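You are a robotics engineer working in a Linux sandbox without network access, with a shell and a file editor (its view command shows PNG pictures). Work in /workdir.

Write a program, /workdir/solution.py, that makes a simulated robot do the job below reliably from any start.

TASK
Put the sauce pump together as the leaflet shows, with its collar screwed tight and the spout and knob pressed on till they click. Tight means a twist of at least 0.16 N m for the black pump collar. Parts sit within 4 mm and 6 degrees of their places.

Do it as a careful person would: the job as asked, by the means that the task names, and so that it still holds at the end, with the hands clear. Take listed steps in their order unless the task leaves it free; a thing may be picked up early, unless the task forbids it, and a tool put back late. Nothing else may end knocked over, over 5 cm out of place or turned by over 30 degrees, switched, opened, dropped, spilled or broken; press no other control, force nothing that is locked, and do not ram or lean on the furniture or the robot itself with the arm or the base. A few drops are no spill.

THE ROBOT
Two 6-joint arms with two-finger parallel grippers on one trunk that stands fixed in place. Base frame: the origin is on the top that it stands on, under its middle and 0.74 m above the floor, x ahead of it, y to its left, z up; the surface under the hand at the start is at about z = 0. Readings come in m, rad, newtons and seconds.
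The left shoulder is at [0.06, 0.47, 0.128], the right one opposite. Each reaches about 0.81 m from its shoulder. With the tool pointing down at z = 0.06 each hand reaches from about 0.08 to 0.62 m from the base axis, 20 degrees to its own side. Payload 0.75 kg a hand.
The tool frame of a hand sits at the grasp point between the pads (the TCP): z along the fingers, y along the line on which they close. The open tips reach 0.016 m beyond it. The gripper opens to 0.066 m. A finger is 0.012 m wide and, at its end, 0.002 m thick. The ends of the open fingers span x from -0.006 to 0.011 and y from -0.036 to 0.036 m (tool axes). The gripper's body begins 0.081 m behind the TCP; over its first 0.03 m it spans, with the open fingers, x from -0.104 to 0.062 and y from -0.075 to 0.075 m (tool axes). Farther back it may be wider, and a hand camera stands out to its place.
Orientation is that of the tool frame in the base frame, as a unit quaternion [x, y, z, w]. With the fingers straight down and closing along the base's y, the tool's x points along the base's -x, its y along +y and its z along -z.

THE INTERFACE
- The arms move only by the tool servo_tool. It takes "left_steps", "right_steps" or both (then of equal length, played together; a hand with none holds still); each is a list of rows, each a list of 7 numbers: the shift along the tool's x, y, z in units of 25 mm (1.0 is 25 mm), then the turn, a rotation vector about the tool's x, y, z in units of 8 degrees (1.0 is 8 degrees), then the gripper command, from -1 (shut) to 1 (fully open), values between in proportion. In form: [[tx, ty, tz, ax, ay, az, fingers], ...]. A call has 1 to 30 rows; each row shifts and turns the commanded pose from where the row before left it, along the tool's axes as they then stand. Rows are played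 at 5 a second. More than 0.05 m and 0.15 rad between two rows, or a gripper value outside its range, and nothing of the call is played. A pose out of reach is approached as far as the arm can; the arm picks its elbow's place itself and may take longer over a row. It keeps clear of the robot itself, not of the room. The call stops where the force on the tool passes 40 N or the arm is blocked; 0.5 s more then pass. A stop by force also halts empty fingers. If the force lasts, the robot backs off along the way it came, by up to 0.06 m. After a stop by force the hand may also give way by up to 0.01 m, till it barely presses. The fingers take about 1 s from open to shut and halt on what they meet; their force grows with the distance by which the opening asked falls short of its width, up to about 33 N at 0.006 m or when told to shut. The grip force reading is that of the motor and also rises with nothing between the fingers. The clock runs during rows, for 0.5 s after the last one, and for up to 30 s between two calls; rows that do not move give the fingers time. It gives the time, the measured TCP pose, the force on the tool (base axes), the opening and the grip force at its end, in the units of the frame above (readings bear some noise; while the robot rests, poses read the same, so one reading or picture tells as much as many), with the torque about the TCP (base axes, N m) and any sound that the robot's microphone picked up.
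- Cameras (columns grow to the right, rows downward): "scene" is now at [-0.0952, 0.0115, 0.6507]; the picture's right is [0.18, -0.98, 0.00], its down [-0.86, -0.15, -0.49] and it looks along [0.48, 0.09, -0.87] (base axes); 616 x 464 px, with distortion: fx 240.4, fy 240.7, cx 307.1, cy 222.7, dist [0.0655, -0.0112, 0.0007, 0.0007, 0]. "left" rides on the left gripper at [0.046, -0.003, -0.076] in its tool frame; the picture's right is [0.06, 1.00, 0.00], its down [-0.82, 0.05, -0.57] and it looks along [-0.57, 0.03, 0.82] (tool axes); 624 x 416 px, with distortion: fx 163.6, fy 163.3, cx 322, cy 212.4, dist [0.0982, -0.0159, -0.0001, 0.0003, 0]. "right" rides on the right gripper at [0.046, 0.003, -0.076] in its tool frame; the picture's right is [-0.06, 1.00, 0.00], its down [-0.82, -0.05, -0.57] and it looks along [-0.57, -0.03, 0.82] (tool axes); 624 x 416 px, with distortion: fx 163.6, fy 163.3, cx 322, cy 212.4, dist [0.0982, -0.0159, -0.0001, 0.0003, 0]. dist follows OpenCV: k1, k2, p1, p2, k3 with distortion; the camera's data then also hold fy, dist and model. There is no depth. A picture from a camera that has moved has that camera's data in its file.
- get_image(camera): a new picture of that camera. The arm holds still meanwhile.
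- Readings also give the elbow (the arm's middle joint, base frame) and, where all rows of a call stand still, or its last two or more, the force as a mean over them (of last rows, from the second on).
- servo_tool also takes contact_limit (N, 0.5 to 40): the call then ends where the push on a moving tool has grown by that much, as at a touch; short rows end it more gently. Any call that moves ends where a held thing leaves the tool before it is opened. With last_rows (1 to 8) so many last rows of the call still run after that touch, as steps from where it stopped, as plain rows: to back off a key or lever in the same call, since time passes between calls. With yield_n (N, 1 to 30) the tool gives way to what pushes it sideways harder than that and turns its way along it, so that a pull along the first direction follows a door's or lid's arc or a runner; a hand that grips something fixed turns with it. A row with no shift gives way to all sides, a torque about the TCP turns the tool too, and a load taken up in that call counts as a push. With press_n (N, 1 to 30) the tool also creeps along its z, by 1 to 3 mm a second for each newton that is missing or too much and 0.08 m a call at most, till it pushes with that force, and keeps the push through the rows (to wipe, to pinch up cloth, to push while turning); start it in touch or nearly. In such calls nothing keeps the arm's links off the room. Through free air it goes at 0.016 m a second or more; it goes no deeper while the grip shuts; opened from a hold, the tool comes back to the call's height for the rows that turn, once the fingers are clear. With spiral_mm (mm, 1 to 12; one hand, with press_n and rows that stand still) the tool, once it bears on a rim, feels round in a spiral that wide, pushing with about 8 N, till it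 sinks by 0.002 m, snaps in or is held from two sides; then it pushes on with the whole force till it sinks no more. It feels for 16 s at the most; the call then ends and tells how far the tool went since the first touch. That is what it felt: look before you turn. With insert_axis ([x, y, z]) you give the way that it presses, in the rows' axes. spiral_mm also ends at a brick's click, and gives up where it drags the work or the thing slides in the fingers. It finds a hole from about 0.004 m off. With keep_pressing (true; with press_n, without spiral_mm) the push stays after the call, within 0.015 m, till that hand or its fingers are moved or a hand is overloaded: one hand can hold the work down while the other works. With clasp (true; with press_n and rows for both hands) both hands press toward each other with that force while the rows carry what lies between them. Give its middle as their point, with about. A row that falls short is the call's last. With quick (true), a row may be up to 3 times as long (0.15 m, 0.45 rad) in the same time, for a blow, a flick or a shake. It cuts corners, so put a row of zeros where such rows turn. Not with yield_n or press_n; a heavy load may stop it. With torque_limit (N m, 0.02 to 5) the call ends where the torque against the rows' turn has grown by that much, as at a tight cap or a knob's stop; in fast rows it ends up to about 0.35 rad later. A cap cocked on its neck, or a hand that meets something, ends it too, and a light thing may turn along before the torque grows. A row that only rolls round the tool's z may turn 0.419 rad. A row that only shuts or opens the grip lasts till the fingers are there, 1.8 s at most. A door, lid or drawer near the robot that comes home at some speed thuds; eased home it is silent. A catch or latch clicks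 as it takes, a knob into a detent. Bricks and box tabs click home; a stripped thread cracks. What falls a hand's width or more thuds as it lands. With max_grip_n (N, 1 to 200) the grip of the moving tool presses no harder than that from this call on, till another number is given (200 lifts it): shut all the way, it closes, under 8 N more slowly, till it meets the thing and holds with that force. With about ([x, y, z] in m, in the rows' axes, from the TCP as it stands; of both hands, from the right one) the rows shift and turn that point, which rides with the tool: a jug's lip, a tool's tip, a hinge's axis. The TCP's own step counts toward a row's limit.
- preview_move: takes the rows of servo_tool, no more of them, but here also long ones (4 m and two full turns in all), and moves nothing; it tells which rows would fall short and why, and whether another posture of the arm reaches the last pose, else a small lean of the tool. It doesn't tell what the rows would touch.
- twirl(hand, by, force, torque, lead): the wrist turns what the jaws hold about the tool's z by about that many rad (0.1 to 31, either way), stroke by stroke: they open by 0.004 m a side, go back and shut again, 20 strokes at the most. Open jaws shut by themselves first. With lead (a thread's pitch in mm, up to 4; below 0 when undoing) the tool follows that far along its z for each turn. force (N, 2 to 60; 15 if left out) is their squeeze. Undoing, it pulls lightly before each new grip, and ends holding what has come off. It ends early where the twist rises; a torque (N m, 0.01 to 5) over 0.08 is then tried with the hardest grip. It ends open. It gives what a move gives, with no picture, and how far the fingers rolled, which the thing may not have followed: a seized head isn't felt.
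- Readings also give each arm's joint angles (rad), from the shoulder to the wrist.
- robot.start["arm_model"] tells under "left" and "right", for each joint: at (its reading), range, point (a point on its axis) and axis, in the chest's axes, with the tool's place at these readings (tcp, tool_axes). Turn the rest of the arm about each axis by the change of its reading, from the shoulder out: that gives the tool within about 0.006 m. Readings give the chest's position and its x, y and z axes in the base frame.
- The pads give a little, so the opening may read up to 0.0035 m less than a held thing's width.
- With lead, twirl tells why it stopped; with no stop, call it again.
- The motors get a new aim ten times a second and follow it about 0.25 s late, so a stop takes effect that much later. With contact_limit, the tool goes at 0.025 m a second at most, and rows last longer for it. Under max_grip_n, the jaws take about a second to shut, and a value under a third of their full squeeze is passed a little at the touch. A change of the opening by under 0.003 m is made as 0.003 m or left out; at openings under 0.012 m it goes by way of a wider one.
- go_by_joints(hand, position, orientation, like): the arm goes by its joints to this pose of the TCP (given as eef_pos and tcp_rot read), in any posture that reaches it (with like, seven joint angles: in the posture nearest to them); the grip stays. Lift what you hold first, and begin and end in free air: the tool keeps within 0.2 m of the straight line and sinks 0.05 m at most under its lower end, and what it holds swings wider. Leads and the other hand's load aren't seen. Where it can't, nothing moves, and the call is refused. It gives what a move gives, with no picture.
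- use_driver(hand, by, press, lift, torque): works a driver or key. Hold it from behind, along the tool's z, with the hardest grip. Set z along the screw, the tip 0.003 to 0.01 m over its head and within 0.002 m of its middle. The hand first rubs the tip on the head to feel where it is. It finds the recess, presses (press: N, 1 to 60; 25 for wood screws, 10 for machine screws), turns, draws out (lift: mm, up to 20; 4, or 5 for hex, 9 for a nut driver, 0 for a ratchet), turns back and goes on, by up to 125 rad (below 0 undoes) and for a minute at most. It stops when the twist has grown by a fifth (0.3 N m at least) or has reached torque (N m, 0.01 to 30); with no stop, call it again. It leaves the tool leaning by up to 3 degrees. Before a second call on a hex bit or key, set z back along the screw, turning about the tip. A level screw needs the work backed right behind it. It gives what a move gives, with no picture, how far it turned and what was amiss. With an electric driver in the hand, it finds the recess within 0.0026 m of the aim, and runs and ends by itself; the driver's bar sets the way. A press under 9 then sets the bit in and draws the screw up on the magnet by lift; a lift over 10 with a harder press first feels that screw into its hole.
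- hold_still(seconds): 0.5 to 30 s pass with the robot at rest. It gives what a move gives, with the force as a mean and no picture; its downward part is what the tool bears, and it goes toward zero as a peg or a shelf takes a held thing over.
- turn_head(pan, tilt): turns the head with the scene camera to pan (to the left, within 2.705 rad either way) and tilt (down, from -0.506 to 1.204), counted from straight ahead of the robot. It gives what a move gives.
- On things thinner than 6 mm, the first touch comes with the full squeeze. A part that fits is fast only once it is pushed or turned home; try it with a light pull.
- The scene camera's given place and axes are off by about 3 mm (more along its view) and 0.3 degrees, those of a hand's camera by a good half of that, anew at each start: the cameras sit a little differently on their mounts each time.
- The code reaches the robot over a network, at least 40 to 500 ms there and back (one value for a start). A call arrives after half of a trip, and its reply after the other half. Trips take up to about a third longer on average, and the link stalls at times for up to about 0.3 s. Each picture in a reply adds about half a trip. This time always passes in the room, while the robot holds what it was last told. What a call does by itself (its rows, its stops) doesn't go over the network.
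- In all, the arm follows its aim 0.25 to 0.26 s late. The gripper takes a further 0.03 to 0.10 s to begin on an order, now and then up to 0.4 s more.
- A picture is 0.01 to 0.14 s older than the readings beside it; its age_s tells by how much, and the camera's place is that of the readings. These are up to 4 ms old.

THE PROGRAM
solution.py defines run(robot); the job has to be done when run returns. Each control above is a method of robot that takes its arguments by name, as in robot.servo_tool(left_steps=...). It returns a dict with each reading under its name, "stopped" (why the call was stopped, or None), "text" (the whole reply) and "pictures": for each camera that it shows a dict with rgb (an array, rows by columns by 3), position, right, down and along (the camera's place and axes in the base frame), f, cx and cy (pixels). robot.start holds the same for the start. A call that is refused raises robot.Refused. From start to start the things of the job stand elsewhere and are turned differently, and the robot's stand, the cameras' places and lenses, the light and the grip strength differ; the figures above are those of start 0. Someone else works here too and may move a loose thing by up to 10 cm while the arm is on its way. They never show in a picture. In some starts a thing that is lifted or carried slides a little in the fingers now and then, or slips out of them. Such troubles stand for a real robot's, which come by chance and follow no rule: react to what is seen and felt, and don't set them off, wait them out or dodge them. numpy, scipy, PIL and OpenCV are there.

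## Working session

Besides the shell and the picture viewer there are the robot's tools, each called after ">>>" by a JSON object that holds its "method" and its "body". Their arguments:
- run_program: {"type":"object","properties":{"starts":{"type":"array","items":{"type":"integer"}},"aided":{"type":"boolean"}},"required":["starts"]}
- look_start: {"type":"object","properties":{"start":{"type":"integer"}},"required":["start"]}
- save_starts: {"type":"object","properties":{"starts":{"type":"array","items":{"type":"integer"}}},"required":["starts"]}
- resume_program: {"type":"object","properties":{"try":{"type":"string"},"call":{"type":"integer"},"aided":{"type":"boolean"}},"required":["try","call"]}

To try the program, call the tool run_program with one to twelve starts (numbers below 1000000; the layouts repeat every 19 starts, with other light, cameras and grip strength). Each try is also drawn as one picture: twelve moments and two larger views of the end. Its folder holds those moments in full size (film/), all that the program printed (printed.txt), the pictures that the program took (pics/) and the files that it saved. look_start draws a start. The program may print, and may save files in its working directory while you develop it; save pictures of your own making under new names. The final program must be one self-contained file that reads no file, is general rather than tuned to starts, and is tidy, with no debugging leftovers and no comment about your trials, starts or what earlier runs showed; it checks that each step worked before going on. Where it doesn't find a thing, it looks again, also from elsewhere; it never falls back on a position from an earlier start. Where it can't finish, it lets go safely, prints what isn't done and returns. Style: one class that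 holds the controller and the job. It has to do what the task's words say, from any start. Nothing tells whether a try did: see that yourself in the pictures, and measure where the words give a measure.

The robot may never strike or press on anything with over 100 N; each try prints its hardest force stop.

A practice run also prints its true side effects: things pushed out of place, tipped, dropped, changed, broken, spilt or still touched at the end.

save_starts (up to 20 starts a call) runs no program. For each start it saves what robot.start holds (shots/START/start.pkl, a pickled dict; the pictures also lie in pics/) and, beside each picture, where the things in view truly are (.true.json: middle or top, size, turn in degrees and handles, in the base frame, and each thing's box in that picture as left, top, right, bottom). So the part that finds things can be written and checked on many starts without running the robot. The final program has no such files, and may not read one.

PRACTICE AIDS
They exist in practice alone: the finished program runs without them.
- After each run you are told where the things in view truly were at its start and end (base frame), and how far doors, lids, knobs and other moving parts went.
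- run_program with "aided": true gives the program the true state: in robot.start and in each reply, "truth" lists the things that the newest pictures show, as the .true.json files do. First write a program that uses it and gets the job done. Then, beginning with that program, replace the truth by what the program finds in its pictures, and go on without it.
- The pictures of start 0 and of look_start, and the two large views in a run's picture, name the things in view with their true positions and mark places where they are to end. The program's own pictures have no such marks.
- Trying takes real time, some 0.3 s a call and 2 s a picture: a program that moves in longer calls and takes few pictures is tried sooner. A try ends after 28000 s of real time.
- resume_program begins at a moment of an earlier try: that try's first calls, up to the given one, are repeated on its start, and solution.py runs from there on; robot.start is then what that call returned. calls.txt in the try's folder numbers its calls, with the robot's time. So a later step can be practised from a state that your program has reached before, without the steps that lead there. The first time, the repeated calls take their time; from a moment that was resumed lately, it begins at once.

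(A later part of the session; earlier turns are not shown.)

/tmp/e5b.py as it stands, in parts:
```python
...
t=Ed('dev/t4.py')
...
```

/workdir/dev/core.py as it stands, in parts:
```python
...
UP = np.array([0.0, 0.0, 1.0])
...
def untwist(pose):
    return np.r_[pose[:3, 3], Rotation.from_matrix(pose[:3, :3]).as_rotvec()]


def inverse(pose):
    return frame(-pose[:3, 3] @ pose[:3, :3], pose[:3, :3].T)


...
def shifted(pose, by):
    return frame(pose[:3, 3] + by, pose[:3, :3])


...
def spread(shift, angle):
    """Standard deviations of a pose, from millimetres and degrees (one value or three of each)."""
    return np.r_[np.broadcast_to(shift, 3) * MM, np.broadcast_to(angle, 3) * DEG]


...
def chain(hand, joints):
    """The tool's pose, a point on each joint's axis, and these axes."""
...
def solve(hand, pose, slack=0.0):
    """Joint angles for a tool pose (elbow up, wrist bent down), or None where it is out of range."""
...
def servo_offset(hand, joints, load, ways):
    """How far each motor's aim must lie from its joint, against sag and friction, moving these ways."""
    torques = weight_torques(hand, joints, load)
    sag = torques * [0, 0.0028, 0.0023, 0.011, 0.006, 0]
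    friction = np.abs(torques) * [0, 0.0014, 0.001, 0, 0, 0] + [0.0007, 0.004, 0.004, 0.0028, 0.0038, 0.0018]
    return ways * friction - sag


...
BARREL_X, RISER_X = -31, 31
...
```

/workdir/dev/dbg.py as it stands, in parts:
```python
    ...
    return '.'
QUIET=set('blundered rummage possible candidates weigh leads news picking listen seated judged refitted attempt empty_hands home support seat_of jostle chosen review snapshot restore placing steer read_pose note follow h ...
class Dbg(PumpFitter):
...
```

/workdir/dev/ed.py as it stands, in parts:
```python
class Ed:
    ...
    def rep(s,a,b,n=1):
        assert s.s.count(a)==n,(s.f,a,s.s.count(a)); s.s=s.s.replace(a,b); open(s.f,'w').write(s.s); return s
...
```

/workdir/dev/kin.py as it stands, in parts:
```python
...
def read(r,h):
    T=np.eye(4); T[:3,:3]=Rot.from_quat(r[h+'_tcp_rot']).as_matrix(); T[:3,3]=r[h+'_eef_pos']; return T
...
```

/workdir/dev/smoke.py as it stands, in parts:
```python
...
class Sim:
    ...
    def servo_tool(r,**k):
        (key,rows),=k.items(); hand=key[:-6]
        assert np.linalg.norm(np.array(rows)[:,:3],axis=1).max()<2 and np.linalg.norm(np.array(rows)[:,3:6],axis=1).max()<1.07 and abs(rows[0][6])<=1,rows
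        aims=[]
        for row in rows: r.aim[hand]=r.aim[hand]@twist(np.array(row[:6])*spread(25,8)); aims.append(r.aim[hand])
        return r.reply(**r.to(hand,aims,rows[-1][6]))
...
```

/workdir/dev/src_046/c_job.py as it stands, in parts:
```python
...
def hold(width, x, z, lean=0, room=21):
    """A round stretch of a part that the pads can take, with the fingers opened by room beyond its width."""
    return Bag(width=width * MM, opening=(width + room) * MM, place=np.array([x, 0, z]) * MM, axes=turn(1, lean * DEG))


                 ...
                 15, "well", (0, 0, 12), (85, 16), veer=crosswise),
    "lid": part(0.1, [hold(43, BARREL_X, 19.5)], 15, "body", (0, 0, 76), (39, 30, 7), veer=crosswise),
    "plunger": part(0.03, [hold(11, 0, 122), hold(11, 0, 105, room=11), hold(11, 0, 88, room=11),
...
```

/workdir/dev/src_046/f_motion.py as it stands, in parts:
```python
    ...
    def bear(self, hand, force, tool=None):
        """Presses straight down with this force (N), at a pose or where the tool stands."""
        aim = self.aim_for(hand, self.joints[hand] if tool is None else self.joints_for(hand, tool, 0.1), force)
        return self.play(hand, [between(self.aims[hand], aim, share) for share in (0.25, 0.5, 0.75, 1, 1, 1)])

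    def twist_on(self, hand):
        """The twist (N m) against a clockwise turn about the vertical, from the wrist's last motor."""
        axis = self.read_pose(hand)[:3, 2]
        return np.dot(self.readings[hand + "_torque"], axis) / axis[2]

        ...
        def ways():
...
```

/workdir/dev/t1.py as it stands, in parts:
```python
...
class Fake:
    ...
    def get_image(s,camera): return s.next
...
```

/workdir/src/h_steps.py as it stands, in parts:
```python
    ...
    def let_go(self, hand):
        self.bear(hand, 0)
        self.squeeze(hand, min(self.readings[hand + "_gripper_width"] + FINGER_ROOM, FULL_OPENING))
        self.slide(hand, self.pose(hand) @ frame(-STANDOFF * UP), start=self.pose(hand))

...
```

>>> {"method": "resume_program", "body": {"try": "046_start113", "call": 121, "aided": true}}

```text
start 113: the program ran to its end; ended at 263 s after 0 calls; force stops 0; side effects: sp lid is still touched; picture: runs/052_start113/film.png
truly, at the start (base frame, m): steel sauce well middle [0.255, -0.006, 0.048], turned -95.0 degrees; pump body middle [0.4, 0.258, 0.057], turned 86.0 degrees; pump lid middle [0.209, 0.231, 0.012], turned 51.0 degrees; pump plunger middle [0.365, -0.19, 0.078], turned -100.0 degrees; black pump collar middle [0.358, -0.05, 0.01], turned 83.0 degrees; pump spout middle [0.35, -0.276, 0.05], turned -100.0 degrees; red pump knob middle [0.47, -0.361, 0.014], turned -20.0 degrees; pump parts holder middle [0.36, -0.219, 0.026], turned -100.0 degrees; leaflet middle [0.597, -0.038, 0.133], turned -87.0 degrees
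truly, at the end (base frame, m): steel sauce well middle [0.255, -0.006, 0.048], turned -95.0 degrees; pump body middle [0.254, -0.006, 0.069], turned 85.0 degrees; pump lid middle [0.254, -0.006, 0.1], turned 85.0 degrees; pump plunger middle [0.365, -0.19, 0.078], turned -100.0 degrees; black pump collar middle [0.358, -0.05, 0.01], turned 83.0 degrees; pump spout middle [0.35, -0.276, 0.05], turned -100.0 degrees; red pump knob middle [0.47, -0.361, 0.014], turned -20.0 degrees; pump parts holder middle [0.36, -0.219, 0.026], turned -100.0 degrees; leaflet middle [0.597, -0.038, 0.133], turned -87.0 degrees
None {'left_eef_pos': [0.2447, -0.0455, 0.1202], 'left_tcp_rot': [0.051, 0.987, -0.021, 0.15], 'left_contact_force': [-2.1, 11.2, -1.5], 'left_torque': [-0.37, -0.18, -0.08], 'left_gripper_width': 0.0435, 'left_gripper_force': 33.2}
["left joints allow a turn about the tool's z of: [4.189, -1.745]"]
[('steel sauce well', [0.255, -0.006, 0.048], -95.0, 0), ('pump body', [0.254, -0.006, 0.069], 85.0, 0), ('pump lid', [0.254, -0.006, 0.1], 85.0, 0)]
```

>>> {"method": "resume_program", "body": {"try": "046_start113", "call": 122, "aided": true}}

```text
start 113: the program ran to its end; ended at 266 s after 0 calls; force stops 1, the hardest at 120 N; side effects: sp lid is still touched; picture: runs/053_start113/film.png
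truly, at the start (base frame, m): steel sauce well middle [0.255, -0.006, 0.048], turned -95.0 degrees; pump body middle [0.4, 0.258, 0.057], turned 86.0 degrees; pump lid middle [0.209, 0.231, 0.012], turned 51.0 degrees; pump plunger middle [0.365, -0.19, 0.078], turned -100.0 degrees; black pump collar middle [0.358, -0.05, 0.01], turned 83.0 degrees; pump spout middle [0.35, -0.276, 0.05], turned -100.0 degrees; red pump knob middle [0.47, -0.361, 0.014], turned -20.0 degrees; pump parts holder middle [0.36, -0.219, 0.026], turned -100.0 degrees; leaflet middle [0.597, -0.038, 0.133], turned -87.0 degrees
truly, at the end (base frame, m): steel sauce well middle [0.258, -0.004, 0.048], turned -97.0 degrees; pump body middle [0.257, -0.003, 0.07], turned 83.0 degrees; pump lid middle [0.255, -0.003, 0.104], turned 82.0 degrees; pump plunger middle [0.365, -0.19, 0.078], turned -100.0 degrees; black pump collar middle [0.358, -0.05, 0.01], turned 83.0 degrees; pump spout middle [0.35, -0.276, 0.05], turned -100.0 degrees; red pump knob middle [0.47, -0.361, 0.014], turned -20.0 degrees; pump parts holder middle [0.36, -0.219, 0.026], turned -100.0 degrees; leaflet middle [0.597, -0.038, 0.133], turned -87.0 degrees
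stopped in row 7 (left hand): the force on the tool passed its limit at 120 N (the readings are from after the stop); the commanded pose is now the measured one {'left_eef_pos': [0.2459, -0.0446, 0.1231], 'left_tcp_rot': [0.052, 0.987, -0.02, 0.15], 'left_contact_force': [0.9, -2.3, 4.2], 'left_torque': [0.22, 0.16, 0.07], 'left_gripper_width': 0.0644, 'left_gripper_force': 0.5}
["left joints allow a turn about the tool's z of: [4.189, -1.745]", 'stops so far: 1, the hardest at 120 N', 'stopped in row 7 (left hand): the force on the tool passed its limit at 120 N (the readings are from after the stop); the commanded pose is now the measured one']
[('steel sauce well', [0.258, -0.004, 0.048], -97.0, 0), ('pump body', [0.257, -0.003, 0.07], 83.0, 2), ('pump lid', [0.255, -0.003, 0.104], 82.0, 4)]
```

>>> {"method": "resume_program", "body": {"try": "046_start113", "call": 123, "aided": true}}

```text
start 113: the program ran to its end; ended at 269 s after 0 calls; force stops 1, the hardest at 120 N; side effects: none; picture: runs/054_start113/film.png
truly, at the start (base frame, m): steel sauce well middle [0.255, -0.006, 0.048], turned -95.0 degrees; pump body middle [0.4, 0.258, 0.057], turned 86.0 degrees; pump lid middle [0.209, 0.231, 0.012], turned 51.0 degrees; pump plunger middle [0.365, -0.19, 0.078], turned -100.0 degrees; black pump collar middle [0.358, -0.05, 0.01], turned 83.0 degrees; pump spout middle [0.35, -0.276, 0.05], turned -100.0 degrees; red pump knob middle [0.47, -0.361, 0.014], turned -20.0 degrees; pump parts holder middle [0.36, -0.219, 0.026], turned -100.0 degrees; leaflet middle [0.597, -0.038, 0.133], turned -87.0 degrees
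truly, at the end (base frame, m): steel sauce well middle [0.258, -0.004, 0.048], turned -97.0 degrees; pump body middle [0.257, -0.003, 0.07], turned 83.0 degrees; pump lid middle [0.255, -0.003, 0.104], turned 82.0 degrees; pump plunger middle [0.365, -0.19, 0.078], turned -100.0 degrees; black pump collar middle [0.358, -0.05, 0.01], turned 83.0 degrees; pump spout middle [0.35, -0.276, 0.05], turned -100.0 degrees; red pump knob middle [0.47, -0.361, 0.014], turned -20.0 degrees; pump parts holder middle [0.36, -0.219, 0.026], turned -100.0 degrees; leaflet middle [0.597, -0.038, 0.133], turned -87.0 degrees
None {'left_eef_pos': [0.2318, -0.0441, 0.171], 'left_tcp_rot': [0.049, 0.988, -0.016, 0.149], 'left_contact_force': [1.3, -3.7, -2.5], 'left_torque': [-0.18, -0.1, -0.04], 'left_gripper_width': 0.0644, 'left_gripper_force': 0.1}
["left joints allow a turn about the tool's z of: [4.189, -1.745]", 'stops so far: 1, the hardest at 120 N']
[('steel sauce well', [0.258, -0.004, 0.048], -97.0, 0), ('pump body', [0.257, -0.003, 0.07], 83.0, 2), ('pump lid', [0.255, -0.003, 0.104], 82.0, 4)]
```

```bash
cd /workdir; cp dev/solution_22tries.py solution.py
```

```text
(no output)
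```

```bash
cd /workdir; cat > dev/probe2.py <<'EOF'
import numpy as np
def show(tag,r):
    print(tag,(r.get('stopped') or '')[:90],r['left_eef_pos'],r['left_contact_force'],r['left_torque'],r['left_gripper_width'],r['left_gripper_force'],[(t['centre'],t['yaw'],t['tilt']) for t in r.get('truth',[]) if any(k in t['name'] for k in('well','lid'))])
def run(robot):
    show('start',robot.start)
    for w in (46.5,49.5,52.5,55.5,58.5,61.5,64.5):
        show(w,robot.servo_tool(left_steps=[[0,0,0,0,0,0,2*w/66-1]]*4))
        if w in(49.5,64.5): robot.get_image(camera='left')
    show('hold',robot.hold_still(seconds=3))
EOF
cp dev/probe2.py solution.py
```

```text
(no output)
```

>>> {"method": "resume_program", "body": {"try": "046_start113", "call": 121, "aided": true}}

```text
start 113: the program ran to its end; ended at 280 s after 10 calls; force stops 1, the hardest at 120 N; side effects: none; picture: runs/055_start113/film.png
truly, at the start (base frame, m): steel sauce well middle [0.255, -0.006, 0.048], turned -95.0 degrees; pump body middle [0.4, 0.258, 0.057], turned 86.0 degrees; pump lid middle [0.209, 0.231, 0.012], turned 51.0 degrees; pump plunger middle [0.365, -0.19, 0.078], turned -100.0 degrees; black pump collar middle [0.358, -0.05, 0.01], turned 83.0 degrees; pump spout middle [0.35, -0.276, 0.05], turned -100.0 degrees; red pump knob middle [0.47, -0.361, 0.014], turned -20.0 degrees; pump parts holder middle [0.36, -0.219, 0.026], turned -100.0 degrees; leaflet middle [0.597, -0.038, 0.133], turned -87.0 degrees
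truly, at the end (base frame, m): steel sauce well middle [0.258, -0.004, 0.048], turned -97.0 degrees; pump body middle [0.257, -0.005, 0.07], turned 83.0 degrees; pump lid middle [0.256, -0.005, 0.104], turned 83.0 degrees; pump plunger middle [0.365, -0.19, 0.078], turned -100.0 degrees; black pump collar middle [0.358, -0.05, 0.01], turned 83.0 degrees; pump spout middle [0.35, -0.276, 0.05], turned -100.0 degrees; red pump knob middle [0.47, -0.361, 0.014], turned -20.0 degrees; pump parts holder middle [0.36, -0.219, 0.026], turned -100.0 degrees; leaflet middle [0.597, -0.038, 0.133], turned -87.0 degrees
start  [0.2447, -0.0455, 0.1202] [-2.1, 11.2, -1.5] [-0.37, -0.18, -0.08] 0.0435 33.2 [([0.255, -0.006, 0.048], -95.0, 0), ([0.254, -0.006, 0.1], 85.0, 0)]
46.5  [0.2445, -0.0456, 0.1189] [0.4, -3.7, 2.9] [0.15, 0.1, 0.06] 0.0464 0.0 [([0.255, -0.006, 0.048], -95.0, 0), ([0.254, -0.006, 0.1], 85.0, 0)]
49.5 stopped in row 4 (left hand): the force on the tool passed its limit at 120 N (the reading [0.2468, -0.044, 0.1236] [-0.8, 6.8, -2.6] [-0.2, 0.04, -0.06] 0.0455 0.2 [([0.258, -0.004, 0.048], -97.0, 0), ([0.256, -0.005, 0.104], 83.0, 4)]
52.5  [0.2472, -0.0451, 0.1236] [2.5, -10.5, 0.9] [0.21, 0.09, 0.11] 0.0525 0.1 [([0.258, -0.004, 0.048], -97.0, 0), ([0.256, -0.005, 0.104], 83.0, 4)]
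55.5  [0.2471, -0.0443, 0.124] [-1.2, 4.3, -2.8] [-0.18, -0.02, -0.06] 0.0554 0.1 [([0.258, -0.004, 0.048], -97.0, 0), ([0.256, -0.005, 0.104], 83.0, 4)]
58.5  [0.2472, -0.0447, 0.1242] [2.0, -5.3, -0.2] [0.25, -0.02, 0.06] 0.0583 0.1 [([0.258, -0.004, 0.048], -97.0, 0), ([0.256, -0.005, 0.104], 83.0, 4)]
61.5  [0.247, -0.0451, 0.1244] [1.1, -5.5, 0.6] [0.18, 0.04, 0.04] 0.0615 0.0 [([0.258, -0.004, 0.048], -97.0, 0), ([0.256, -0.005, 0.104], 83.0, 4)]
64.5  [0.2469, -0.0449, 0.1246] [-1.5, 1.8, -2.5] [-0.22, -0.04, -0.06] 0.0644 0.0 [([0.258, -0.004, 0.048], -97.0, 0), ([0.256, -0.005, 0.104], 83.0, 4)]
hold  [0.2469, -0.045, 0.1251] [-0.7, 1.2, -1.7] [-0.13, -0.04, -0.04] 0.0644 0.1 [([0.258, -0.004, 0.048], -97.0, 0), ([0.256, -0.005, 0.104], 83.0, 4)]
```

```bash
cd /workdir; cp dev/solution_22tries.py solution.py; ls runs/055_start113/pics runs/053_start113/film
```

```text
runs/053_start113/film:
00_261s.png
01_261s.png
02_261s.png
03_261s.png
04_261s.png
05_261s.png
06_266s.png
07_266s.png
08_266s.png
09_266s.png
10_266s.png
11_266s.png

runs/055_start113/pics:
154_left.json
154_left.png
161_left.json
161_left.png
```

```bash
cd /workdir; cat > dev/probe3.py <<'EOF'
import numpy as np
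def show(tag,r):
    print(tag,(r.get('stopped') or '')[:90],r['left_eef_pos'],r['left_contact_force'],r['left_torque'],r['left_gripper_width'],r['left_gripper_force'],[(t['centre'],t['yaw'],t['tilt']) for t in r.get('truth',[]) if any(k in t['name'] for k in('well','lid'))])
def run(robot):
    show('start',robot.start)
    g=lambda w:2*w/66-1
    show(46.5,robot.servo_tool(left_steps=[[0,0,0,0,0,0,g(46.5)]]*4))
    for k in range(3): show('up',robot.servo_tool(left_steps=[[0,0,-2/25,0,0,0,g(46.5)]]+[[0,0,0,0,0,0,g(46.5)]]*2))
    show(64.5,robot.servo_tool(left_steps=[[0,0,0,0,0,0,g(64.5)]]*7))
    show('hold',robot.hold_still(seconds=3))
EOF
cp dev/probe3.py solution.py
```

```text
(no output)
```

>>> {"method": "resume_program", "body": {"try": "046_start113", "call": 121, "aided": true}}

```text
start 113: the program ran to its end; ended at 276 s after 6 calls; force stops 0; side effects: none; picture: runs/056_start113/film.png
truly, at the start (base frame, m): steel sauce well middle [0.255, -0.006, 0.048], turned -95.0 degrees; pump body middle [0.4, 0.258, 0.057], turned 86.0 degrees; pump lid middle [0.209, 0.231, 0.012], turned 51.0 degrees; pump plunger middle [0.365, -0.19, 0.078], turned -100.0 degrees; black pump collar middle [0.358, -0.05, 0.01], turned 83.0 degrees; pump spout middle [0.35, -0.276, 0.05], turned -100.0 degrees; red pump knob middle [0.47, -0.361, 0.014], turned -20.0 degrees; pump parts holder middle [0.36, -0.219, 0.026], turned -100.0 degrees; leaflet middle [0.597, -0.038, 0.133], turned -87.0 degrees
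truly, at the end (base frame, m): steel sauce well middle [0.255, -0.006, 0.048], turned -95.0 degrees; pump body middle [0.254, -0.006, 0.069], turned 85.0 degrees; pump lid middle [0.254, -0.006, 0.1], turned 85.0 degrees; pump plunger middle [0.365, -0.19, 0.078], turned -100.0 degrees; black pump collar middle [0.358, -0.05, 0.01], turned 83.0 degrees; pump spout middle [0.35, -0.276, 0.05], turned -100.0 degrees; red pump knob middle [0.47, -0.361, 0.014], turned -20.0 degrees; pump parts holder middle [0.36, -0.219, 0.026], turned -100.0 degrees; leaflet middle [0.597, -0.038, 0.133], turned -87.0 degrees
start  [0.2447, -0.0455, 0.1202] [-2.1, 11.2, -1.5] [-0.37, -0.18, -0.08] 0.0435 33.2 [([0.255, -0.006, 0.048], -95.0, 0), ([0.254, -0.006, 0.1], 85.0, 0)]
46.5  [0.2445, -0.0456, 0.1189] [0.4, -3.7, 2.9] [0.15, 0.1, 0.06] 0.0464 0.0 [([0.255, -0.006, 0.048], -95.0, 0), ([0.254, -0.006, 0.1], 85.0, 0)]
up  [0.2445, -0.0456, 0.1189] [0.7, -1.1, 1.3] [-0.19, 0.07, 0.0] 0.0464 0.6 [([0.255, -0.006, 0.048], -95.0, 0), ([0.254, -0.006, 0.1], 85.0, 0)]
up  [0.2444, -0.0451, 0.119] [-1.1, 1.0, -0.1] [-0.2, 0.0, -0.01] 0.0464 0.4 [([0.255, -0.006, 0.048], -95.0, 0), ([0.254, -0.006, 0.1], 85.0, 0)]
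up  [0.2438, -0.044, 0.1189] [-1.0, 5.4, -3.1] [-0.25, -0.02, -0.01] 0.0464 0.7 [([0.255, -0.006, 0.048], -95.0, 0), ([0.254, -0.006, 0.1], 85.0, 0)]
64.5  [0.2437, -0.0441, 0.1193] [-0.7, 4.3, -1.1] [-0.12, 0.01, -0.06] 0.0644 0.0 [([0.255, -0.006, 0.048], -95.0, 0), ([0.254, -0.006, 0.1], 85.0, 0)]
hold  [0.2437, -0.0444, 0.1198] [0.1, 3.3, -1.1] [-0.12, -0.01, -0.02] 0.0644 0.1 [([0.255, -0.006, 0.048], -95.0, 0), ([0.254, -0.006, 0.1], 85.0, 0)]
```

```bash
cd /workdir; cp dev/solution_22tries.py solution.py; grep -h -A3 "let_go" runs/047_start113/log.txt | grep -v "None stops" | cut -c1-170 | head -60
```

```text
 79   201     let_go left
 80   204      bear 0 [251.8 -36.5 117.0 y-26 l164.8] F [-2.   4.6 -0.6] T [-0.34  0.01 -0.08] w 28.7 [('body', [0.255, -0.006, 0.069], 1), ('plunger', [0.365, -0.19, 0.0
 81   207      squeeze left 0.0497 -> 49.9 0.1
 82   210      push  left z 176.4 err [2.7 0.  6.4] 0.5 F [ 1.7 -2.8 -4.6] w 49.9 T -0.02
--
134   316     let_go left
135   319      bear 0 [249.6 -34.9 117.4 y-5 l160.0] F [-1.8 11.3 -3.9] T [-0.3  -0.1  -0.09] w 43.5 [('lid', [0.254, -0.005, 0.1], 0), ('plunger', [0.365, -0.19, 0.078],
136   322      squeeze left 0.0645 -> 64.4 0.1
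137   324      push  left z 172.2 err [1.  0.1 3. ] 0.2 F [ 0.3 -1.4 -4.6] w 64.4 T -0.02
--
187   417     let_go right
188   420      bear 0 [249.9 -39.0 157.8 y59 l155.6] F [-2.8 -4.4  1.2] T [ 0.18 -0.23  0.03] w 10.7 [('plunger', [0.252, -0.036, 0.098], 0)]
189   423      squeeze right 0.0317 -> 31.9 0.0
190   426      push  right z 207.2 err [-0.7  0.6  0.4] 0.4 F [-0.4  1.5 -4.9] w 31.9 T -0.03
--
237   510     let_go right
238   514      bear 0 [250.7 -37.9 142.3 y60 l156.2] F [-0.8  0.5  4.1] T [-0.22 -0.16  0.  ] w 39.7 [('plunger', [0.252, -0.035, 0.098], 0), ('collar', [0.252, -0.036, 0
239   516      squeeze right 0.0607 -> 60.6 0.1
240   519      push  right z 192.3 err [-2.1  0.8  0.2] 0.2 F [ 0.6  1.4 -4.6] w 60.6 T 0.01
--
357   766    let_go right
358   768     bear 0 [250.1 -36.9 135.0 y-36 l179.4] F [1.3 1.2 4.2] T [-0.64  0.19  0.05] w 39.7 [('plunger', [0.252, -0.036, 0.098], 0)]
359   771     squeeze right 0.0607 -> 60.6 0.0
360   774     push  right z 193.8 err [-0.  -0.5  3.6] 0.5 F [-0.4 -1.5 -4.3] w 60.6 T -0.01
--
392   841     let_go right
393   844      bear 0 [257.1 23.4 138.8 y84 l156.9] F [-0.6 -2.3  4.1] T [ 0.15 -0.1  -0.01] w 18.0 [('plunger', [0.251, -0.036, 0.098], 0), ('spout', [0.261, 0.063, 0.12
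394   846      squeeze right 0.039 -> 38.9 0.1
395   849      push  right z 186.2 err [ 1.2 -0.3 -0.4] 0.6 F [ 1.1  4.2 -2.9] w 38.9 T 0.06
--
438   926     let_go right
439   932      bear 0 [249.1 -38.5 189.9 y52 l159.2] F [-0.5 -1.5  2.3] T [-0.07 -0.08  0.  ] w 38.0 [('plunger', [0.252, -0.036, 0.098], 0), ('knob', [0.251, -0.035, 0.1
440   934      squeeze right 0.059 -> 58.9 0.0
441   937      push  right z 242.7 err [-0.6  0.   2.8] 0.2 F [ 1.3  1.9 -3.9] w 58.9 T -0.05
```

```bash
cd /workdir; cat > dev/probe4.py <<'EOF'

def show(tag,r):
    print(tag,(r.get('stopped') or '')[:90],r['left_eef_pos'],r['left_contact_force'],r['left_torque'],r['left_gripper_width'],r['left_gripper_force'],[(t['centre'],t['yaw'],t['tilt']) for t in r.get('truth',[]) if any(k in t['name'] for k in('well','lid'))])
def run(robot):
    r=robot.start; show('start',r); g=lambda w:2*w/66-1
    j=np.delete(r['left_joint angles'],2); T=chain('left',j)[0]; ways=np.clip((solve('left',shifted(T,-.02*UP),.1)-j)/.0015,-1,1)
    a,b=(chain('left',j+servo_offset('left',j,0,w))[0] for w in(ways,0*ways)); d=untwist(inverse(a)@b); print(ways,(b-a)[:3,3])
    show('neutral',robot.servo_tool(left_steps=[[*(d/4/spread(25,8)).tolist(),-1]]*4+[[0,0,0,0,0,0,-1]]*2))
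    show(64.5,robot.servo_tool(left_steps=[[0,0,0,0,0,0,g(64.5)]]*7))
    show('hold',robot.hold_still(seconds=3))
EOF
cat dev/core.py dev/probe4.py > solution.py
```

```text
(no output)
```

>>> {"method": "resume_program", "body": {"try": "046_start113", "call": 121, "aided": true}}

```text
start 113: the program ran to its end; ended at 272 s after 3 calls; force stops 0; side effects: none; picture: runs/057_start113/film.png
truly, at the start (base frame, m): steel sauce well middle [0.255, -0.006, 0.048], turned -95.0 degrees; pump body middle [0.4, 0.258, 0.057], turned 86.0 degrees; pump lid middle [0.209, 0.231, 0.012], turned 51.0 degrees; pump plunger middle [0.365, -0.19, 0.078], turned -100.0 degrees; black pump collar middle [0.358, -0.05, 0.01], turned 83.0 degrees; pump spout middle [0.35, -0.276, 0.05], turned -100.0 degrees; red pump knob middle [0.47, -0.361, 0.014], turned -20.0 degrees; pump parts holder middle [0.36, -0.219, 0.026], turned -100.0 degrees; leaflet middle [0.597, -0.038, 0.133], turned -87.0 degrees
truly, at the end (base frame, m): steel sauce well middle [0.255, -0.006, 0.048], turned -95.0 degrees; pump body middle [0.254, -0.006, 0.069], turned 85.0 degrees; pump lid middle [0.254, -0.005, 0.1], turned 85.0 degrees; pump plunger middle [0.365, -0.19, 0.078], turned -100.0 degrees; black pump collar middle [0.358, -0.05, 0.01], turned 83.0 degrees; pump spout middle [0.35, -0.276, 0.05], turned -100.0 degrees; red pump knob middle [0.47, -0.361, 0.014], turned -20.0 degrees; pump parts holder middle [0.36, -0.219, 0.026], turned -100.0 degrees; leaflet middle [0.597, -0.038, 0.133], turned -87.0 degrees
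start  [0.2447, -0.0455, 0.1202] [-2.1, 11.2, -1.5] [-0.37, -0.18, -0.08] 0.0435 33.2 [([0.255, -0.006, 0.048], -95.0, 0), ([0.254, -0.006, 0.1], 85.0, 0)]
[ 0.  1.  1. -1. -1.  1.] [-0.00026421 -0.00091069  0.01040477]
neutral  [0.2446, -0.045, 0.1204] [1.0, -3.6, -1.9] [0.09, -0.04, -0.03] 0.0435 32.8 [([0.255, -0.006, 0.048], -95.0, 0), ([0.254, -0.005, 0.1], 85.0, 0)]
64.5  [0.2445, -0.0451, 0.1208] [1.0, -2.7, -0.2] [0.03, 0.0, 0.0] 0.0644 0.1 [([0.255, -0.006, 0.048], -95.0, 0), ([0.254, -0.005, 0.1], 85.0, 0)]
hold  [0.2441, -0.0452, 0.1216] [1.9, -3.2, -0.2] [-0.02, -0.02, -0.04] 0.0644 0.1 [([0.255, -0.006, 0.048], -95.0, 0), ([0.254, -0.005, 0.1], 85.0, 0)]
```

```bash
cd /workdir; cp dev/solution_22tries.py solution.py; cat > dev/s5.py <<'EOF'
"""height of the lid's grip point in the tool and fingertip clearance over the plate, at pick and at the last look before release"""
import glob,re,numpy as np
first=[];last=[]
for f in sorted(glob.glob('runs/0[34]*_start*/log.txt')):
    seq=[]
    for l in open(f):
        m=re.search(r'in hand lid grip pt \[(.*?)\] axis \[(.*?)\]',l)
        if m:
            p=np.array(m[1].split(),float); ax=np.array(m[2].split(),float)
            seq.append(min((np.array([x,0,16.5])-p)@ax for x in(-3,7))+19.5-10.3)
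    if seq: first.append(seq[0]); last.append(seq[-1])
print(len(first),np.percentile(first,[0,10,50,90,100]).round(1),np.percentile(last,[0,10,50,90,100]).round(1))
print(np.sort(np.array(last)-first).round(1))
EOF
python3 dev/s5.py
```

```text
52 [-0.1  0.3  0.9  2.2  3.6] [-0.4  0.1  0.9  2.5  4.8]
[-4.  -2.1 -1.5 -1.3 -1.2 -0.8 -0.4 -0.4 -0.4 -0.4 -0.3 -0.2 -0.2 -0.2
 -0.2 -0.1 -0.1 -0.1 -0.1 -0.1 -0.1 -0.1 -0.  -0.  -0.  -0.  -0.   0.
  0.   0.   0.   0.   0.1  0.1  0.1  0.1  0.1  0.1  0.1  0.1  0.1  0.2
  0.2  0.2  0.4  0.7  0.7  1.5  1.7  2.9  3.9  4.2]
```

```bash
cd /workdir; cat > /tmp/e.py <<'EOF'
exec(open('/workdir/dev/ed.py').read())
Ed('src/c_job.py').rep("hold(43, BARREL_X, 19.5)","hold(43, BARREL_X, 21)")
Ed('src/f_motion.py').rep('''    def twist_on(self, hand):''','''    def relax(self, hand):
        """Takes the push off the tool and the strain off the joints, so that the hand does not sink once it is free."""
        self.ways[hand][:] = 0
        self.bear(hand, 0)

    def twist_on(self, hand):''')
Ed('src/h_steps.py').rep("self.bear(hand, 0)","self.relax(hand)",2)
EOF
python3 /tmp/e.py; sed -i "s/^QUIET=set('blundered /QUIET=set('relax blundered /" dev/dbg.py; awk 'length>120{print FILENAME": "FNR}' src/*.py; dev/build.sh dev/tools.py dev/dbg.py dev/x2.py; df -h /workdir | tail -1; du -sh runs; cat dev/sum.sh
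```

```text
/dev/vda        252G   19G   63G  24% /
15G	runs
#!/bin/bash
for d in "$@"; do echo "== $d"; grep '>>\|!!\|= find False\|pick \|END\|stir\|= sits False' $d/log.txt | grep -v '!! fit\|!! assemble\|!! approach\|!! pick\|!! deliver' | sed 's/  */ /g; s/\[[-0-9. yl]*\] \[[-0-9. yl]*\]//; s/servo_tool None //' | cut -c1-${W:-150}; done
```

>>> {"method": "run_program", "body": {"starts": [116,117,118,119,120,121,122,123,124,125,126,127], "aided": true}}

```text
start 116: the program ran to its end; ended at 1034 s after 462 calls; force stops 0; side effects: none; picture: runs/058_start116/film.png
truly, at the start (base frame, m): steel sauce well middle [0.362, 0.013, 0.048], turned -162.0 degrees; pump body middle [0.381, 0.271, 0.057], turned -13.0 degrees; pump lid middle [0.126, 0.048, 0.012], turned 92.0 degrees; pump plunger middle [0.379, -0.189, 0.078], turned -116.0 degrees; black pump collar middle [0.213, -0.196, 0.01], turned 39.0 degrees; pump spout middle [0.34, -0.268, 0.05], turned -116.0 degrees; red pump knob middle [0.127, -0.121, 0.014], turned 91.0 degrees; pump parts holder middle [0.365, -0.216, 0.026], turned -116.0 degrees; leaflet middle [0.588, -0.015, 0.133], turned -95.0 degrees
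truly, at the end (base frame, m): steel sauce well middle [0.363, 0.013, 0.048], turned -162.0 degrees; pump body middle [0.363, 0.013, 0.069], turned 17.0 degrees; pump lid middle [0.363, 0.013, 0.1], turned 17.0 degrees; pump plunger middle [0.334, 0.004, 0.098], turned -80.0 degrees; black pump collar middle [0.334, 0.004, 0.122], turned 48.0 degrees; pump spout middle [0.429, 0.033, 0.128], turned 17.0 degrees; red pump knob middle [0.334, 0.004, 0.172], turned 122.0 degrees; pump parts holder middle [0.364, -0.217, 0.026], turned -117.0 degrees
The pump is assembled.

start 117: the program ran to its end; ended at 821 s after 440 calls; force stops 0; side effects: none; picture: runs/058_start117/film.png
truly, at the start (base frame, m): steel sauce well middle [0.284, 0.057, 0.048], turned -83.0 degrees; pump body middle [0.404, 0.372, 0.057], turned -62.0 degrees; pump lid middle [0.208, 0.291, 0.012], turned -151.0 degrees; pump plunger middle [0.297, -0.089, 0.078], turned -106.0 degrees; black pump collar middle [0.175, 0.162, 0.01], turned -103.0 degrees; pump spout middle [0.274, -0.173, 0.05], turned -106.0 degrees; red pump knob middle [0.099, 0.052, 0.014], turned 150.0 degrees; pump parts holder middle [0.289, -0.118, 0.026], turned -106.0 degrees
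truly, at the end (base frame, m): steel sauce well middle [0.284, 0.057, 0.048], turned -83.0 degrees; pump body middle [0.286, 0.057, 0.069], turned -83.0 degrees; pump lid middle [0.286, 0.057, 0.1], turned -83.0 degrees; pump plunger middle [0.282, 0.088, 0.098], turned -98.0 degrees; black pump collar middle [0.282, 0.088, 0.122], turned -96.0 degrees; pump spout middle [0.293, -0.011, 0.128], turned -84.0 degrees; red pump knob middle [0.282, 0.088, 0.172], turned -174.0 degrees
The pump is assembled.

start 118: the program ran to its end; ended at 796 s after 446 calls; force stops 0; side effects: none; picture: runs/058_start118/film.png
truly, at the start (base frame, m): steel sauce well middle [0.158, -0.041, 0.048], turned 77.0 degrees; pump body middle [0.293, 0.139, 0.057], turned 66.0 degrees; pump lid middle [0.142, 0.186, 0.012], turned 110.0 degrees; pump plunger middle [0.361, -0.214, 0.078], turned -106.0 degrees; black pump collar middle [0.139, -0.315, 0.01], turned -157.0 degrees; pump spout middle [0.338, -0.298, 0.05], turned -106.0 degrees; red pump knob middle [0.292, -0.115, 0.014], turned -113.0 degrees; leaflet middle [0.534, 0.006, 0.133], turned -89.0 degrees; pump parts holder middle [0.353, -0.243, 0.026], turned -106.0 degrees
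truly, at the end (base frame, m): steel sauce well middle [0.158, -0.041, 0.048], turned 77.0 degrees; pump body middle [0.158, -0.041, 0.069], turned -105.0 degrees; pump lid middle [0.158, -0.042, 0.1], turned -104.0 degrees; pump plunger middle [0.166, -0.011, 0.098], turned -70.0 degrees; black pump collar middle [0.166, -0.011, 0.122], turned -14.0 degrees; pump spout middle [0.14, -0.106, 0.128], turned -106.0 degrees; red pump knob middle [0.166, -0.011, 0.172], turned -136.0 degrees; pump parts holder middle [0.352, -0.244, 0.026], turned -106.0 degrees
The pump is assembled.

start 119: the program ran to its end; ended at 974 s after 521 calls; force stops 0; side effects: none; picture: runs/058_start119/film.png
truly, at the start (base frame, m): steel sauce well middle [0.171, 0.046, 0.048], turned 171.0 degrees; pump body middle [0.317, 0.197, 0.057], turned -95.0 degrees; pump lid middle [0.052, 0.288, 0.012], turned -21.0 degrees; pump plunger middle [0.292, -0.205, 0.078], turned -66.0 degrees; black pump collar middle [0.084, -0.199, 0.01], turned 17.0 degrees; pump spout middle [0.327, -0.285, 0.05], turned -66.0 degrees; red pump knob middle [0.167, -0.326, 0.014], turned 2.0 degrees; leaflet middle [0.481, 0.003, 0.133], turned -88.0 degrees; pump parts holder middle [0.304, -0.232, 0.026], turned -66.0 degrees
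truly, at the end (base frame, m): steel sauce well middle [0.171, 0.046, 0.048], turned 171.0 degrees; pump body middle [0.171, 0.046, 0.069], turned -11.0 degrees; pump lid middle [0.171, 0.046, 0.1], turned -10.0 degrees; pump plunger middle [0.14, 0.052, 0.098], turned -35.0 degrees; black pump collar middle [0.14, 0.052, 0.122], turned 24.0 degrees; pump spout middle [0.238, 0.033, 0.128], turned -11.0 degrees; red pump knob middle [0.14, 0.052, 0.172], turned 155.0 degrees; pump parts holder middle [0.302, -0.233, 0.026], turned -67.0 degrees
Setback: the plunger has slid in the fingers
Setback: the plunger has slid in the fingers
The pump is assembled.

start 120: the program ran to its end; ended at 927 s after 455 calls; force stops 0; side effects: none; picture: runs/058_start120/film.png
truly, at the start (base frame, m): steel sauce well middle [0.338, 0.099, 0.048], turned 171.0 degrees; pump body middle [0.147, 0.246, 0.057], turned -114.0 degrees; pump lid middle [0.175, -0.125, 0.012], turned -102.0 degrees; pump plunger middle [0.388, -0.046, 0.078], turned -85.0 degrees; black pump collar middle [0.334, -0.218, 0.01], turned -145.0 degrees; pump spout middle [0.395, -0.133, 0.05], turned -85.0 degrees; red pump knob middle [0.297, -0.022, 0.014], turned 169.0 degrees; pump parts holder middle [0.39, -0.076, 0.026], turned -85.0 degrees; leaflet middle [0.584, -0.01, 0.133], turned -80.0 degrees
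truly, at the end (base frame, m): steel sauce well middle [0.338, 0.099, 0.048], turned 170.0 degrees; pump body middle [0.338, 0.1, 0.069], turned -9.0 degrees; pump lid middle [0.337, 0.099, 0.1], turned -10.0 degrees; pump plunger middle [0.307, 0.106, 0.098], turned -83.0 degrees; black pump collar middle [0.307, 0.105, 0.122], turned 52.0 degrees; pump spout middle [0.405, 0.088, 0.128], turned -11.0 degrees; red pump knob middle [0.307, 0.106, 0.172], turned 91.0 degrees
The pump is assembled.

start 121: the program ran to its end; ended at 893 s after 485 calls; force stops 0; side effects: none; picture: runs/058_start121/film.png
truly, at the start (base frame, m): steel sauce well middle [0.385, -0.052, 0.048], turned -90.0 degrees; pump body middle [0.372, 0.228, 0.057], turned 61.0 degrees; pump lid middle [0.199, 0.21, 0.012], turned 129.0 degrees; pump plunger middle [0.424, -0.227, 0.078], turned -68.0 degrees; black pump collar middle [0.208, -0.185, 0.01], turned 14.0 degrees; pump spout middle [0.456, -0.308, 0.05], turned -68.0 degrees; red pump knob middle [0.249, -0.103, 0.014], turned -169.0 degrees; pump parts holder middle [0.435, -0.255, 0.026], turned -68.0 degrees; leaflet middle [0.605, 0.025, 0.133], turned -90.0 degrees
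truly, at the end (base frame, m): steel sauce well middle [0.385, -0.052, 0.048], turned -90.0 degrees; pump body middle [0.384, -0.053, 0.069], turned 90.0 degrees; pump lid middle [0.385, -0.053, 0.1], turned 89.0 degrees; pump plunger middle [0.384, -0.083, 0.098], turned -65.0 degrees; black pump collar middle [0.384, -0.084, 0.122], turned -108.0 degrees; pump spout middle [0.385, 0.016, 0.128], turned 89.0 degrees; red pump knob middle [0.384, -0.083, 0.172], turned -175.0 degrees; pump parts holder middle [0.435, -0.255, 0.026], turned -68.0 degrees
The pump is assembled.

start 122: the program ran to its end; ended at 805 s after 447 calls; force stops 0; side effects: none; picture: runs/058_start122/film.png
truly, at the start (base frame, m): steel sauce well middle [0.214, -0.018, 0.048], turned 41.0 degrees; pump body middle [0.413, 0.071, 0.057], turned -82.0 degrees; pump lid middle [0.176, 0.15, 0.012], turned -6.0 degrees; pump plunger middle [0.426, -0.099, 0.078], turned -107.0 degrees; black pump collar middle [0.405, -0.364, 0.01], turned 154.0 degrees; pump spout middle [0.4, -0.182, 0.05], turned -107.0 degrees; red pump knob middle [0.15, -0.249, 0.014], turned -78.0 degrees; pump parts holder middle [0.417, -0.127, 0.026], turned -107.0 degrees; red scrap tray middle [0.365, 0.98, 0.016], turned -90.0 degrees
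truly, at the end (base frame, m): steel sauce well middle [0.214, -0.018, 0.048], turned 41.0 degrees; pump body middle [0.215, -0.017, 0.069], turned 40.0 degrees; pump lid middle [0.214, -0.017, 0.1], turned 41.0 degrees; pump plunger middle [0.191, -0.037, 0.098], turned -83.0 degrees; black pump collar middle [0.191, -0.037, 0.122], turned -159.0 degrees; pump spout middle [0.268, 0.027, 0.128], turned 40.0 degrees; red pump knob middle [0.191, -0.037, 0.172], turned -146.0 degrees
The pump is assembled.

start 123: the program ran to its end; ended at 1094 s after 557 calls; force stops 0; side effects: none; picture: runs/058_start123/film.png
truly, at the start (base frame, m): steel sauce well middle [0.069, -0.277, 0.048], turned -1.0 degrees; pump body middle [-0.05, -0.223, 0.057], turned -98.0 degrees; pump lid middle [0.323, -0.109, 0.012], turned 78.0 degrees; pump plunger middle [0.127, 0.171, 0.078], turned 72.0 degrees; black pump collar middle [0.026, 0.162, 0.01], turned -154.0 degrees; pump spout middle [0.155, 0.254, 0.05], turned 72.0 degrees; red pump knob middle [0.207, -0.025, 0.014], turned 32.0 degrees
truly, at the end (base frame, m): steel sauce well middle [0.069, -0.277, 0.048], turned -2.0 degrees; pump body middle [0.069, -0.278, 0.069], turned 179.0 degrees; pump lid middle [0.069, -0.279, 0.1], turned 178.0 degrees; pump plunger middle [0.1, -0.278, 0.098], turned 61.0 degrees; black pump collar middle [0.1, -0.278, 0.122], turned 142.0 degrees; pump spout middle [0.001, -0.276, 0.128], turned 178.0 degrees; red pump knob middle [0.1, -0.278, 0.172], turned 47.0 degrees; pump parts holder middle [0.137, 0.199, 0.026], turned 72.0 degrees
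Setback: the lid has slid in the fingers
The pump is assembled.

start 124: the program ran to its end; ended at 943 s after 471 calls; force stops 0; side effects: none; picture: runs/058_start124/film.png
truly, at the start (base frame, m): steel sauce well middle [0.434, 0.018, 0.048], turned -151.0 degrees; pump body middle [0.25, 0.077, 0.057], turned 55.0 degrees; pump lid middle [0.404, 0.236, 0.012], turned -14.0 degrees; pump plunger middle [0.436, -0.138, 0.078], turned -69.0 degrees; black pump collar middle [0.297, -0.022, 0.01], turned -122.0 degrees; pump spout middle [0.468, -0.219, 0.05], turned -69.0 degrees; red pump knob middle [0.415, -0.32, 0.014], turned 160.0 degrees; pump parts holder middle [0.447, -0.166, 0.026], turned -69.0 degrees; leaflet middle [0.647, 0.057, 0.133], turned -88.0 degrees
truly, at the end (base frame, m): steel sauce well middle [0.434, 0.018, 0.048], turned -151.0 degrees; pump body middle [0.434, 0.018, 0.069], turned 28.0 degrees; pump lid middle [0.434, 0.018, 0.1], turned 27.0 degrees; pump plunger middle [0.406, 0.003, 0.098], turned -46.0 degrees; black pump collar middle [0.407, 0.003, 0.122], turned -174.0 degrees; pump spout middle [0.495, 0.049, 0.128], turned 27.0 degrees; red pump knob middle [0.406, 0.003, 0.172], turned 170.0 degrees
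The pump is assembled.

start 125: the program ran to its end; ended at 894 s after 453 calls; force stops 0; side effects: none; picture: runs/058_start125/film.png
truly, at the start (base frame, m): steel sauce well middle [0.389, 0.021, 0.048], turned -30.0 degrees; pump body middle [0.463, 0.316, 0.057], turned 174.0 degrees; pump lid middle [0.244, 0.268, 0.012], turned -41.0 degrees; pump plunger middle [0.36, -0.169, 0.078], turned -96.0 degrees; black pump collar middle [0.431, 0.232, 0.01], turned 140.0 degrees; pump spout middle [0.351, -0.255, 0.05], turned -96.0 degrees; red pump knob middle [0.241, -0.116, 0.014], turned -59.0 degrees; pump parts holder middle [0.357, -0.198, 0.026], turned -96.0 degrees; leaflet middle [0.65, 0.064, 0.133], turned -93.0 degrees
truly, at the end (base frame, m): steel sauce well middle [0.389, 0.021, 0.048], turned -30.0 degrees; pump lid middle [0.389, 0.021, 0.1], turned -31.0 degrees; pump plunger middle [0.364, 0.037, 0.098], turned -81.0 degrees; black pump collar middle [0.363, 0.037, 0.122], turned 48.0 degrees; pump spout middle [0.448, -0.014, 0.128], turned -31.0 degrees; red pump knob middle [0.364, 0.037, 0.172], turned -37.0 degrees; pump parts holder middle [0.358, -0.199, 0.026], turned -96.0 degrees
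The pump is assembled.

start 126: the program ran to its end; ended at 1014 s after 468 calls; force stops 0; side effects: none; picture: runs/058_start126/film.png
truly, at the start (base frame, m): steel sauce well middle [0.314, 0.105, 0.048], turned 74.0 degrees; pump body middle [0.463, 0.215, 0.057], turned -74.0 degrees; pump lid middle [0.267, 0.344, 0.012], turned 110.0 degrees; pump plunger middle [0.326, -0.087, 0.078], turned -71.0 degrees; black pump collar middle [0.239, -0.24, 0.01], turned 114.0 degrees; pump spout middle [0.354, -0.169, 0.05], turned -71.0 degrees; red pump knob middle [0.129, 0.035, 0.014], turned 146.0 degrees; pump parts holder middle [0.336, -0.115, 0.026], turned -71.0 degrees; leaflet middle [0.624, 0.035, 0.133], turned -89.0 degrees
truly, at the end (base frame, m): steel sauce well middle [0.315, 0.105, 0.048], turned 74.0 degrees; pump body middle [0.315, 0.104, 0.069], turned -108.0 degrees; pump lid middle [0.315, 0.104, 0.1], turned -107.0 degrees; pump plunger middle [0.324, 0.134, 0.098], turned -61.0 degrees; black pump collar middle [0.324, 0.134, 0.122], turned 135.0 degrees; pump spout middle [0.295, 0.039, 0.128], turned -106.0 degrees; red pump knob middle [0.324, 0.134, 0.172], turned 174.0 degrees
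The pump is assembled.

start 127: the program ran to its end; ended at 1035 s after 499 calls; force stops 0; side effects: none; picture: runs/058_start127/film.png
truly, at the start (base frame, m): steel sauce well middle [0.208, 0.078, 0.048], turned -17.0 degrees; pump body middle [0.363, 0.017, 0.057], turned -89.0 degrees; pump lid middle [0.327, 0.342, 0.012], turned -101.0 degrees; pump plunger middle [0.487, -0.132, 0.078], turned -87.0 degrees; black pump collar middle [0.339, -0.24, 0.01], turned 165.0 degrees; pump spout middle [0.492, -0.22, 0.05], turned -87.0 degrees; red pump knob middle [0.167, -0.188, 0.014], turned 48.0 degrees; leaflet middle [0.59, 0.192, 0.133], turned -89.0 degrees; end fork middle [0.23, -0.938, 0.016], turned -90.0 degrees; pump parts holder middle [0.489, -0.162, 0.026], turned -87.0 degrees; end fork middle [0.23, -1.043, 0.016], turned 90.0 degrees
truly, at the end (base frame, m): steel sauce well middle [0.208, 0.077, 0.048], turned -17.0 degrees; pump body middle [0.209, 0.078, 0.069], turned -17.0 degrees; pump lid middle [0.208, 0.078, 0.1], turned -17.0 degrees; pump plunger middle [0.179, 0.087, 0.098], turned -50.0 degrees; black pump collar middle [0.179, 0.087, 0.122], turned 148.0 degrees; pump spout middle [0.274, 0.057, 0.128], turned -19.0 degrees; red pump knob middle [0.179, 0.087, 0.172], turned 54.0 degrees
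Setback: the lid is not where it was expected
The pump is assembled.
```

```bash
cd /workdir; cp dev/solution_22tries.py solution.py
```

```text
(no output)
```

```bash
cd /workdir; cat > dev/s6.py <<'EOF'
import glob,re,sys,numpy as np
for f in sorted(glob.glob('runs/%s_start*/log.txt'%sys.argv[1])):
    seq=[];F={};step='';stirs=[];rel=[]
    L=[l for l in open(f) if 'None stops' not in l]
    for i,l in enumerate(L):
        w=l.split()
        if len(w)>3 and w[2]=='fit': step=w[3]
        if len(w)>2 and w[2]=='screw': step='screw'
        m=re.search(r'in hand lid grip pt \[(.*?)\] axis \[(.*?)\]',l)
        if m:
            p=np.array(m[1].split(),float); ax=np.array(m[2].split(),float)
            seq.append('%.1f/%.0f'%(min((np.array([x,0,16.5])-p)@ax for x in(-3,7))+21-10.3,np.degrees(ax[1])))
        m=re.search(r' F \[(.*?)\]',l)
        if m: F[step]=max(F.get(step,0),np.array(m[1].split(),float)[2])
        if len(w)>2 and w[2]=='stir': stirs.append(step)
    print(f.split('/')[1][9:],'lid',seq[0],seq[1],seq[-1],'| Fz',' '.join('%s %.0f'%(k[:2],v) for k,v in F.items() if k),'| stirs',stirs)
EOF
python3 dev/s6.py 058; for r in 119 123; do echo == $r; grep -v "None stops" runs/058_start$r/log.txt | grep -B7 "!! lower" | grep "in hand\|!!\|look" | cut -c1-170; done
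```

```text
116 lid 1.8/0 1.7/0 1.7/-0 | Fz bo 9 li 12 pl 12 co 14 sc 5 sp 20 kn 19 | stirs ['lid', 'knob']
117 lid 2.5/0 2.4/0 2.5/0 | Fz bo 10 li 14 pl 10 co 11 sc 10 sp 17 kn 18 | stirs ['spout']
118 lid 2.8/0 3.0/0 3.0/0 | Fz bo 10 li 16 pl 12 co 10 sc 8 sp 17 kn 18 | stirs []
119 lid 4.3/1 4.3/1 4.4/0 | Fz bo 9 li 14 pl 10 co 12 sc 9 sp 19 kn 15 | stirs ['plunger', 'plunger', 'plunger']
120 lid 4.0/-1 4.0/-1 4.0/-1 | Fz bo 8 li 13 pl 10 co 5 sc 8 sp 16 kn 23 | stirs []
121 lid 2.6/-0 2.6/-0 2.7/-0 | Fz bo 10 li 12 pl 9 co 14 sc 8 sp 18 kn 17 | stirs ['spout']
122 lid 2.3/0 2.2/0 2.2/0 | Fz bo 13 li 12 pl 14 co 14 sc 10 sp 18 kn 15 | stirs ['spout']
123 lid 2.4/0 7.5/1 1.3/1 | Fz bo 16 li 33 pl 14 co 21 sc 4 sp 21 kn 24 | stirs ['lid', 'spout']
124 lid 2.2/-0 2.2/-0 2.2/-0 | Fz bo 5 li 8 pl 7 co 10 sc 4 sp 13 kn 17 | stirs ['plunger']
125 lid 1.4/0 1.4/0 0.5/1 | Fz bo 6 li 9 pl 8 co 13 sc 12 sp 12 kn 23 | stirs []
126 lid 1.6/0 1.7/0 1.8/0 | Fz bo 10 li 15 pl 13 co 10 sc 8 sp 16 kn 23 | stirs ['collar']
127 lid 2.9/0 2.9/0 2.9/0 | Fz bo 12 li 16 pl 9 co 8 sc 10 sp 22 kn 16 | stirs ['spout', 'spout', 'spout']
== 119
133   271         in hand plunger grip pt [ 0.5 -0.7 12.9] axis [-0.267  0.047 -0.963] world [147.8 70.5 143.1 y-37 l7.5]
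137   278      look right well:0.90 leaflet:0.90 body:0.85 lid:0.80 plunger:0.68 | err body(-0.8 0.1 -0.1 -0.6 0.6) plunger(2.1 8.8 -0.9 0.0 -5.4)
137   278         in hand plunger grip pt [-1.1 -0.5 11.2] axis [-0.292  0.011 -0.956] world [133.2 50.2 135.2 y-42 l2.6]
137   278     !! lower Trouble('the plunger has slid in the fingers')
209   402      look right well:0.90 leaflet:0.90 body:0.86 lid:0.86 plunger:0.79 | err body(-0.9 0.6 0.2 -0.6 0.9) plunger(-0.1 1.2 -0.6 0.0 -0.8)
209   402         in hand plunger grip pt [ 2.6 -0.9  9.8] axis [-0.548 -0.02  -0.836] world [132.9 15.8 106.4 y-45 l19.2]
209   402     !! lower Trouble('the plunger has slid in the fingers')
== 123
140   309      look right holder:0.84 body:0.80 lid:0.76 plunger:0.81 collar:0.86 spout:0.74 knob:0.87 | err body(0.1 0.5 1.1 -1.2 0.4) lid(-0.1 1.1 0.2 -0.0 -0.0)
140   309         in hand lid grip pt [3.9 0.3 7.7] axis [-0.414  0.021 -0.91 ] world [68.1 -279.8 99.2 y179 l1.0]
140   309     !! lower Trouble('the lid has slid in the fingers')
```

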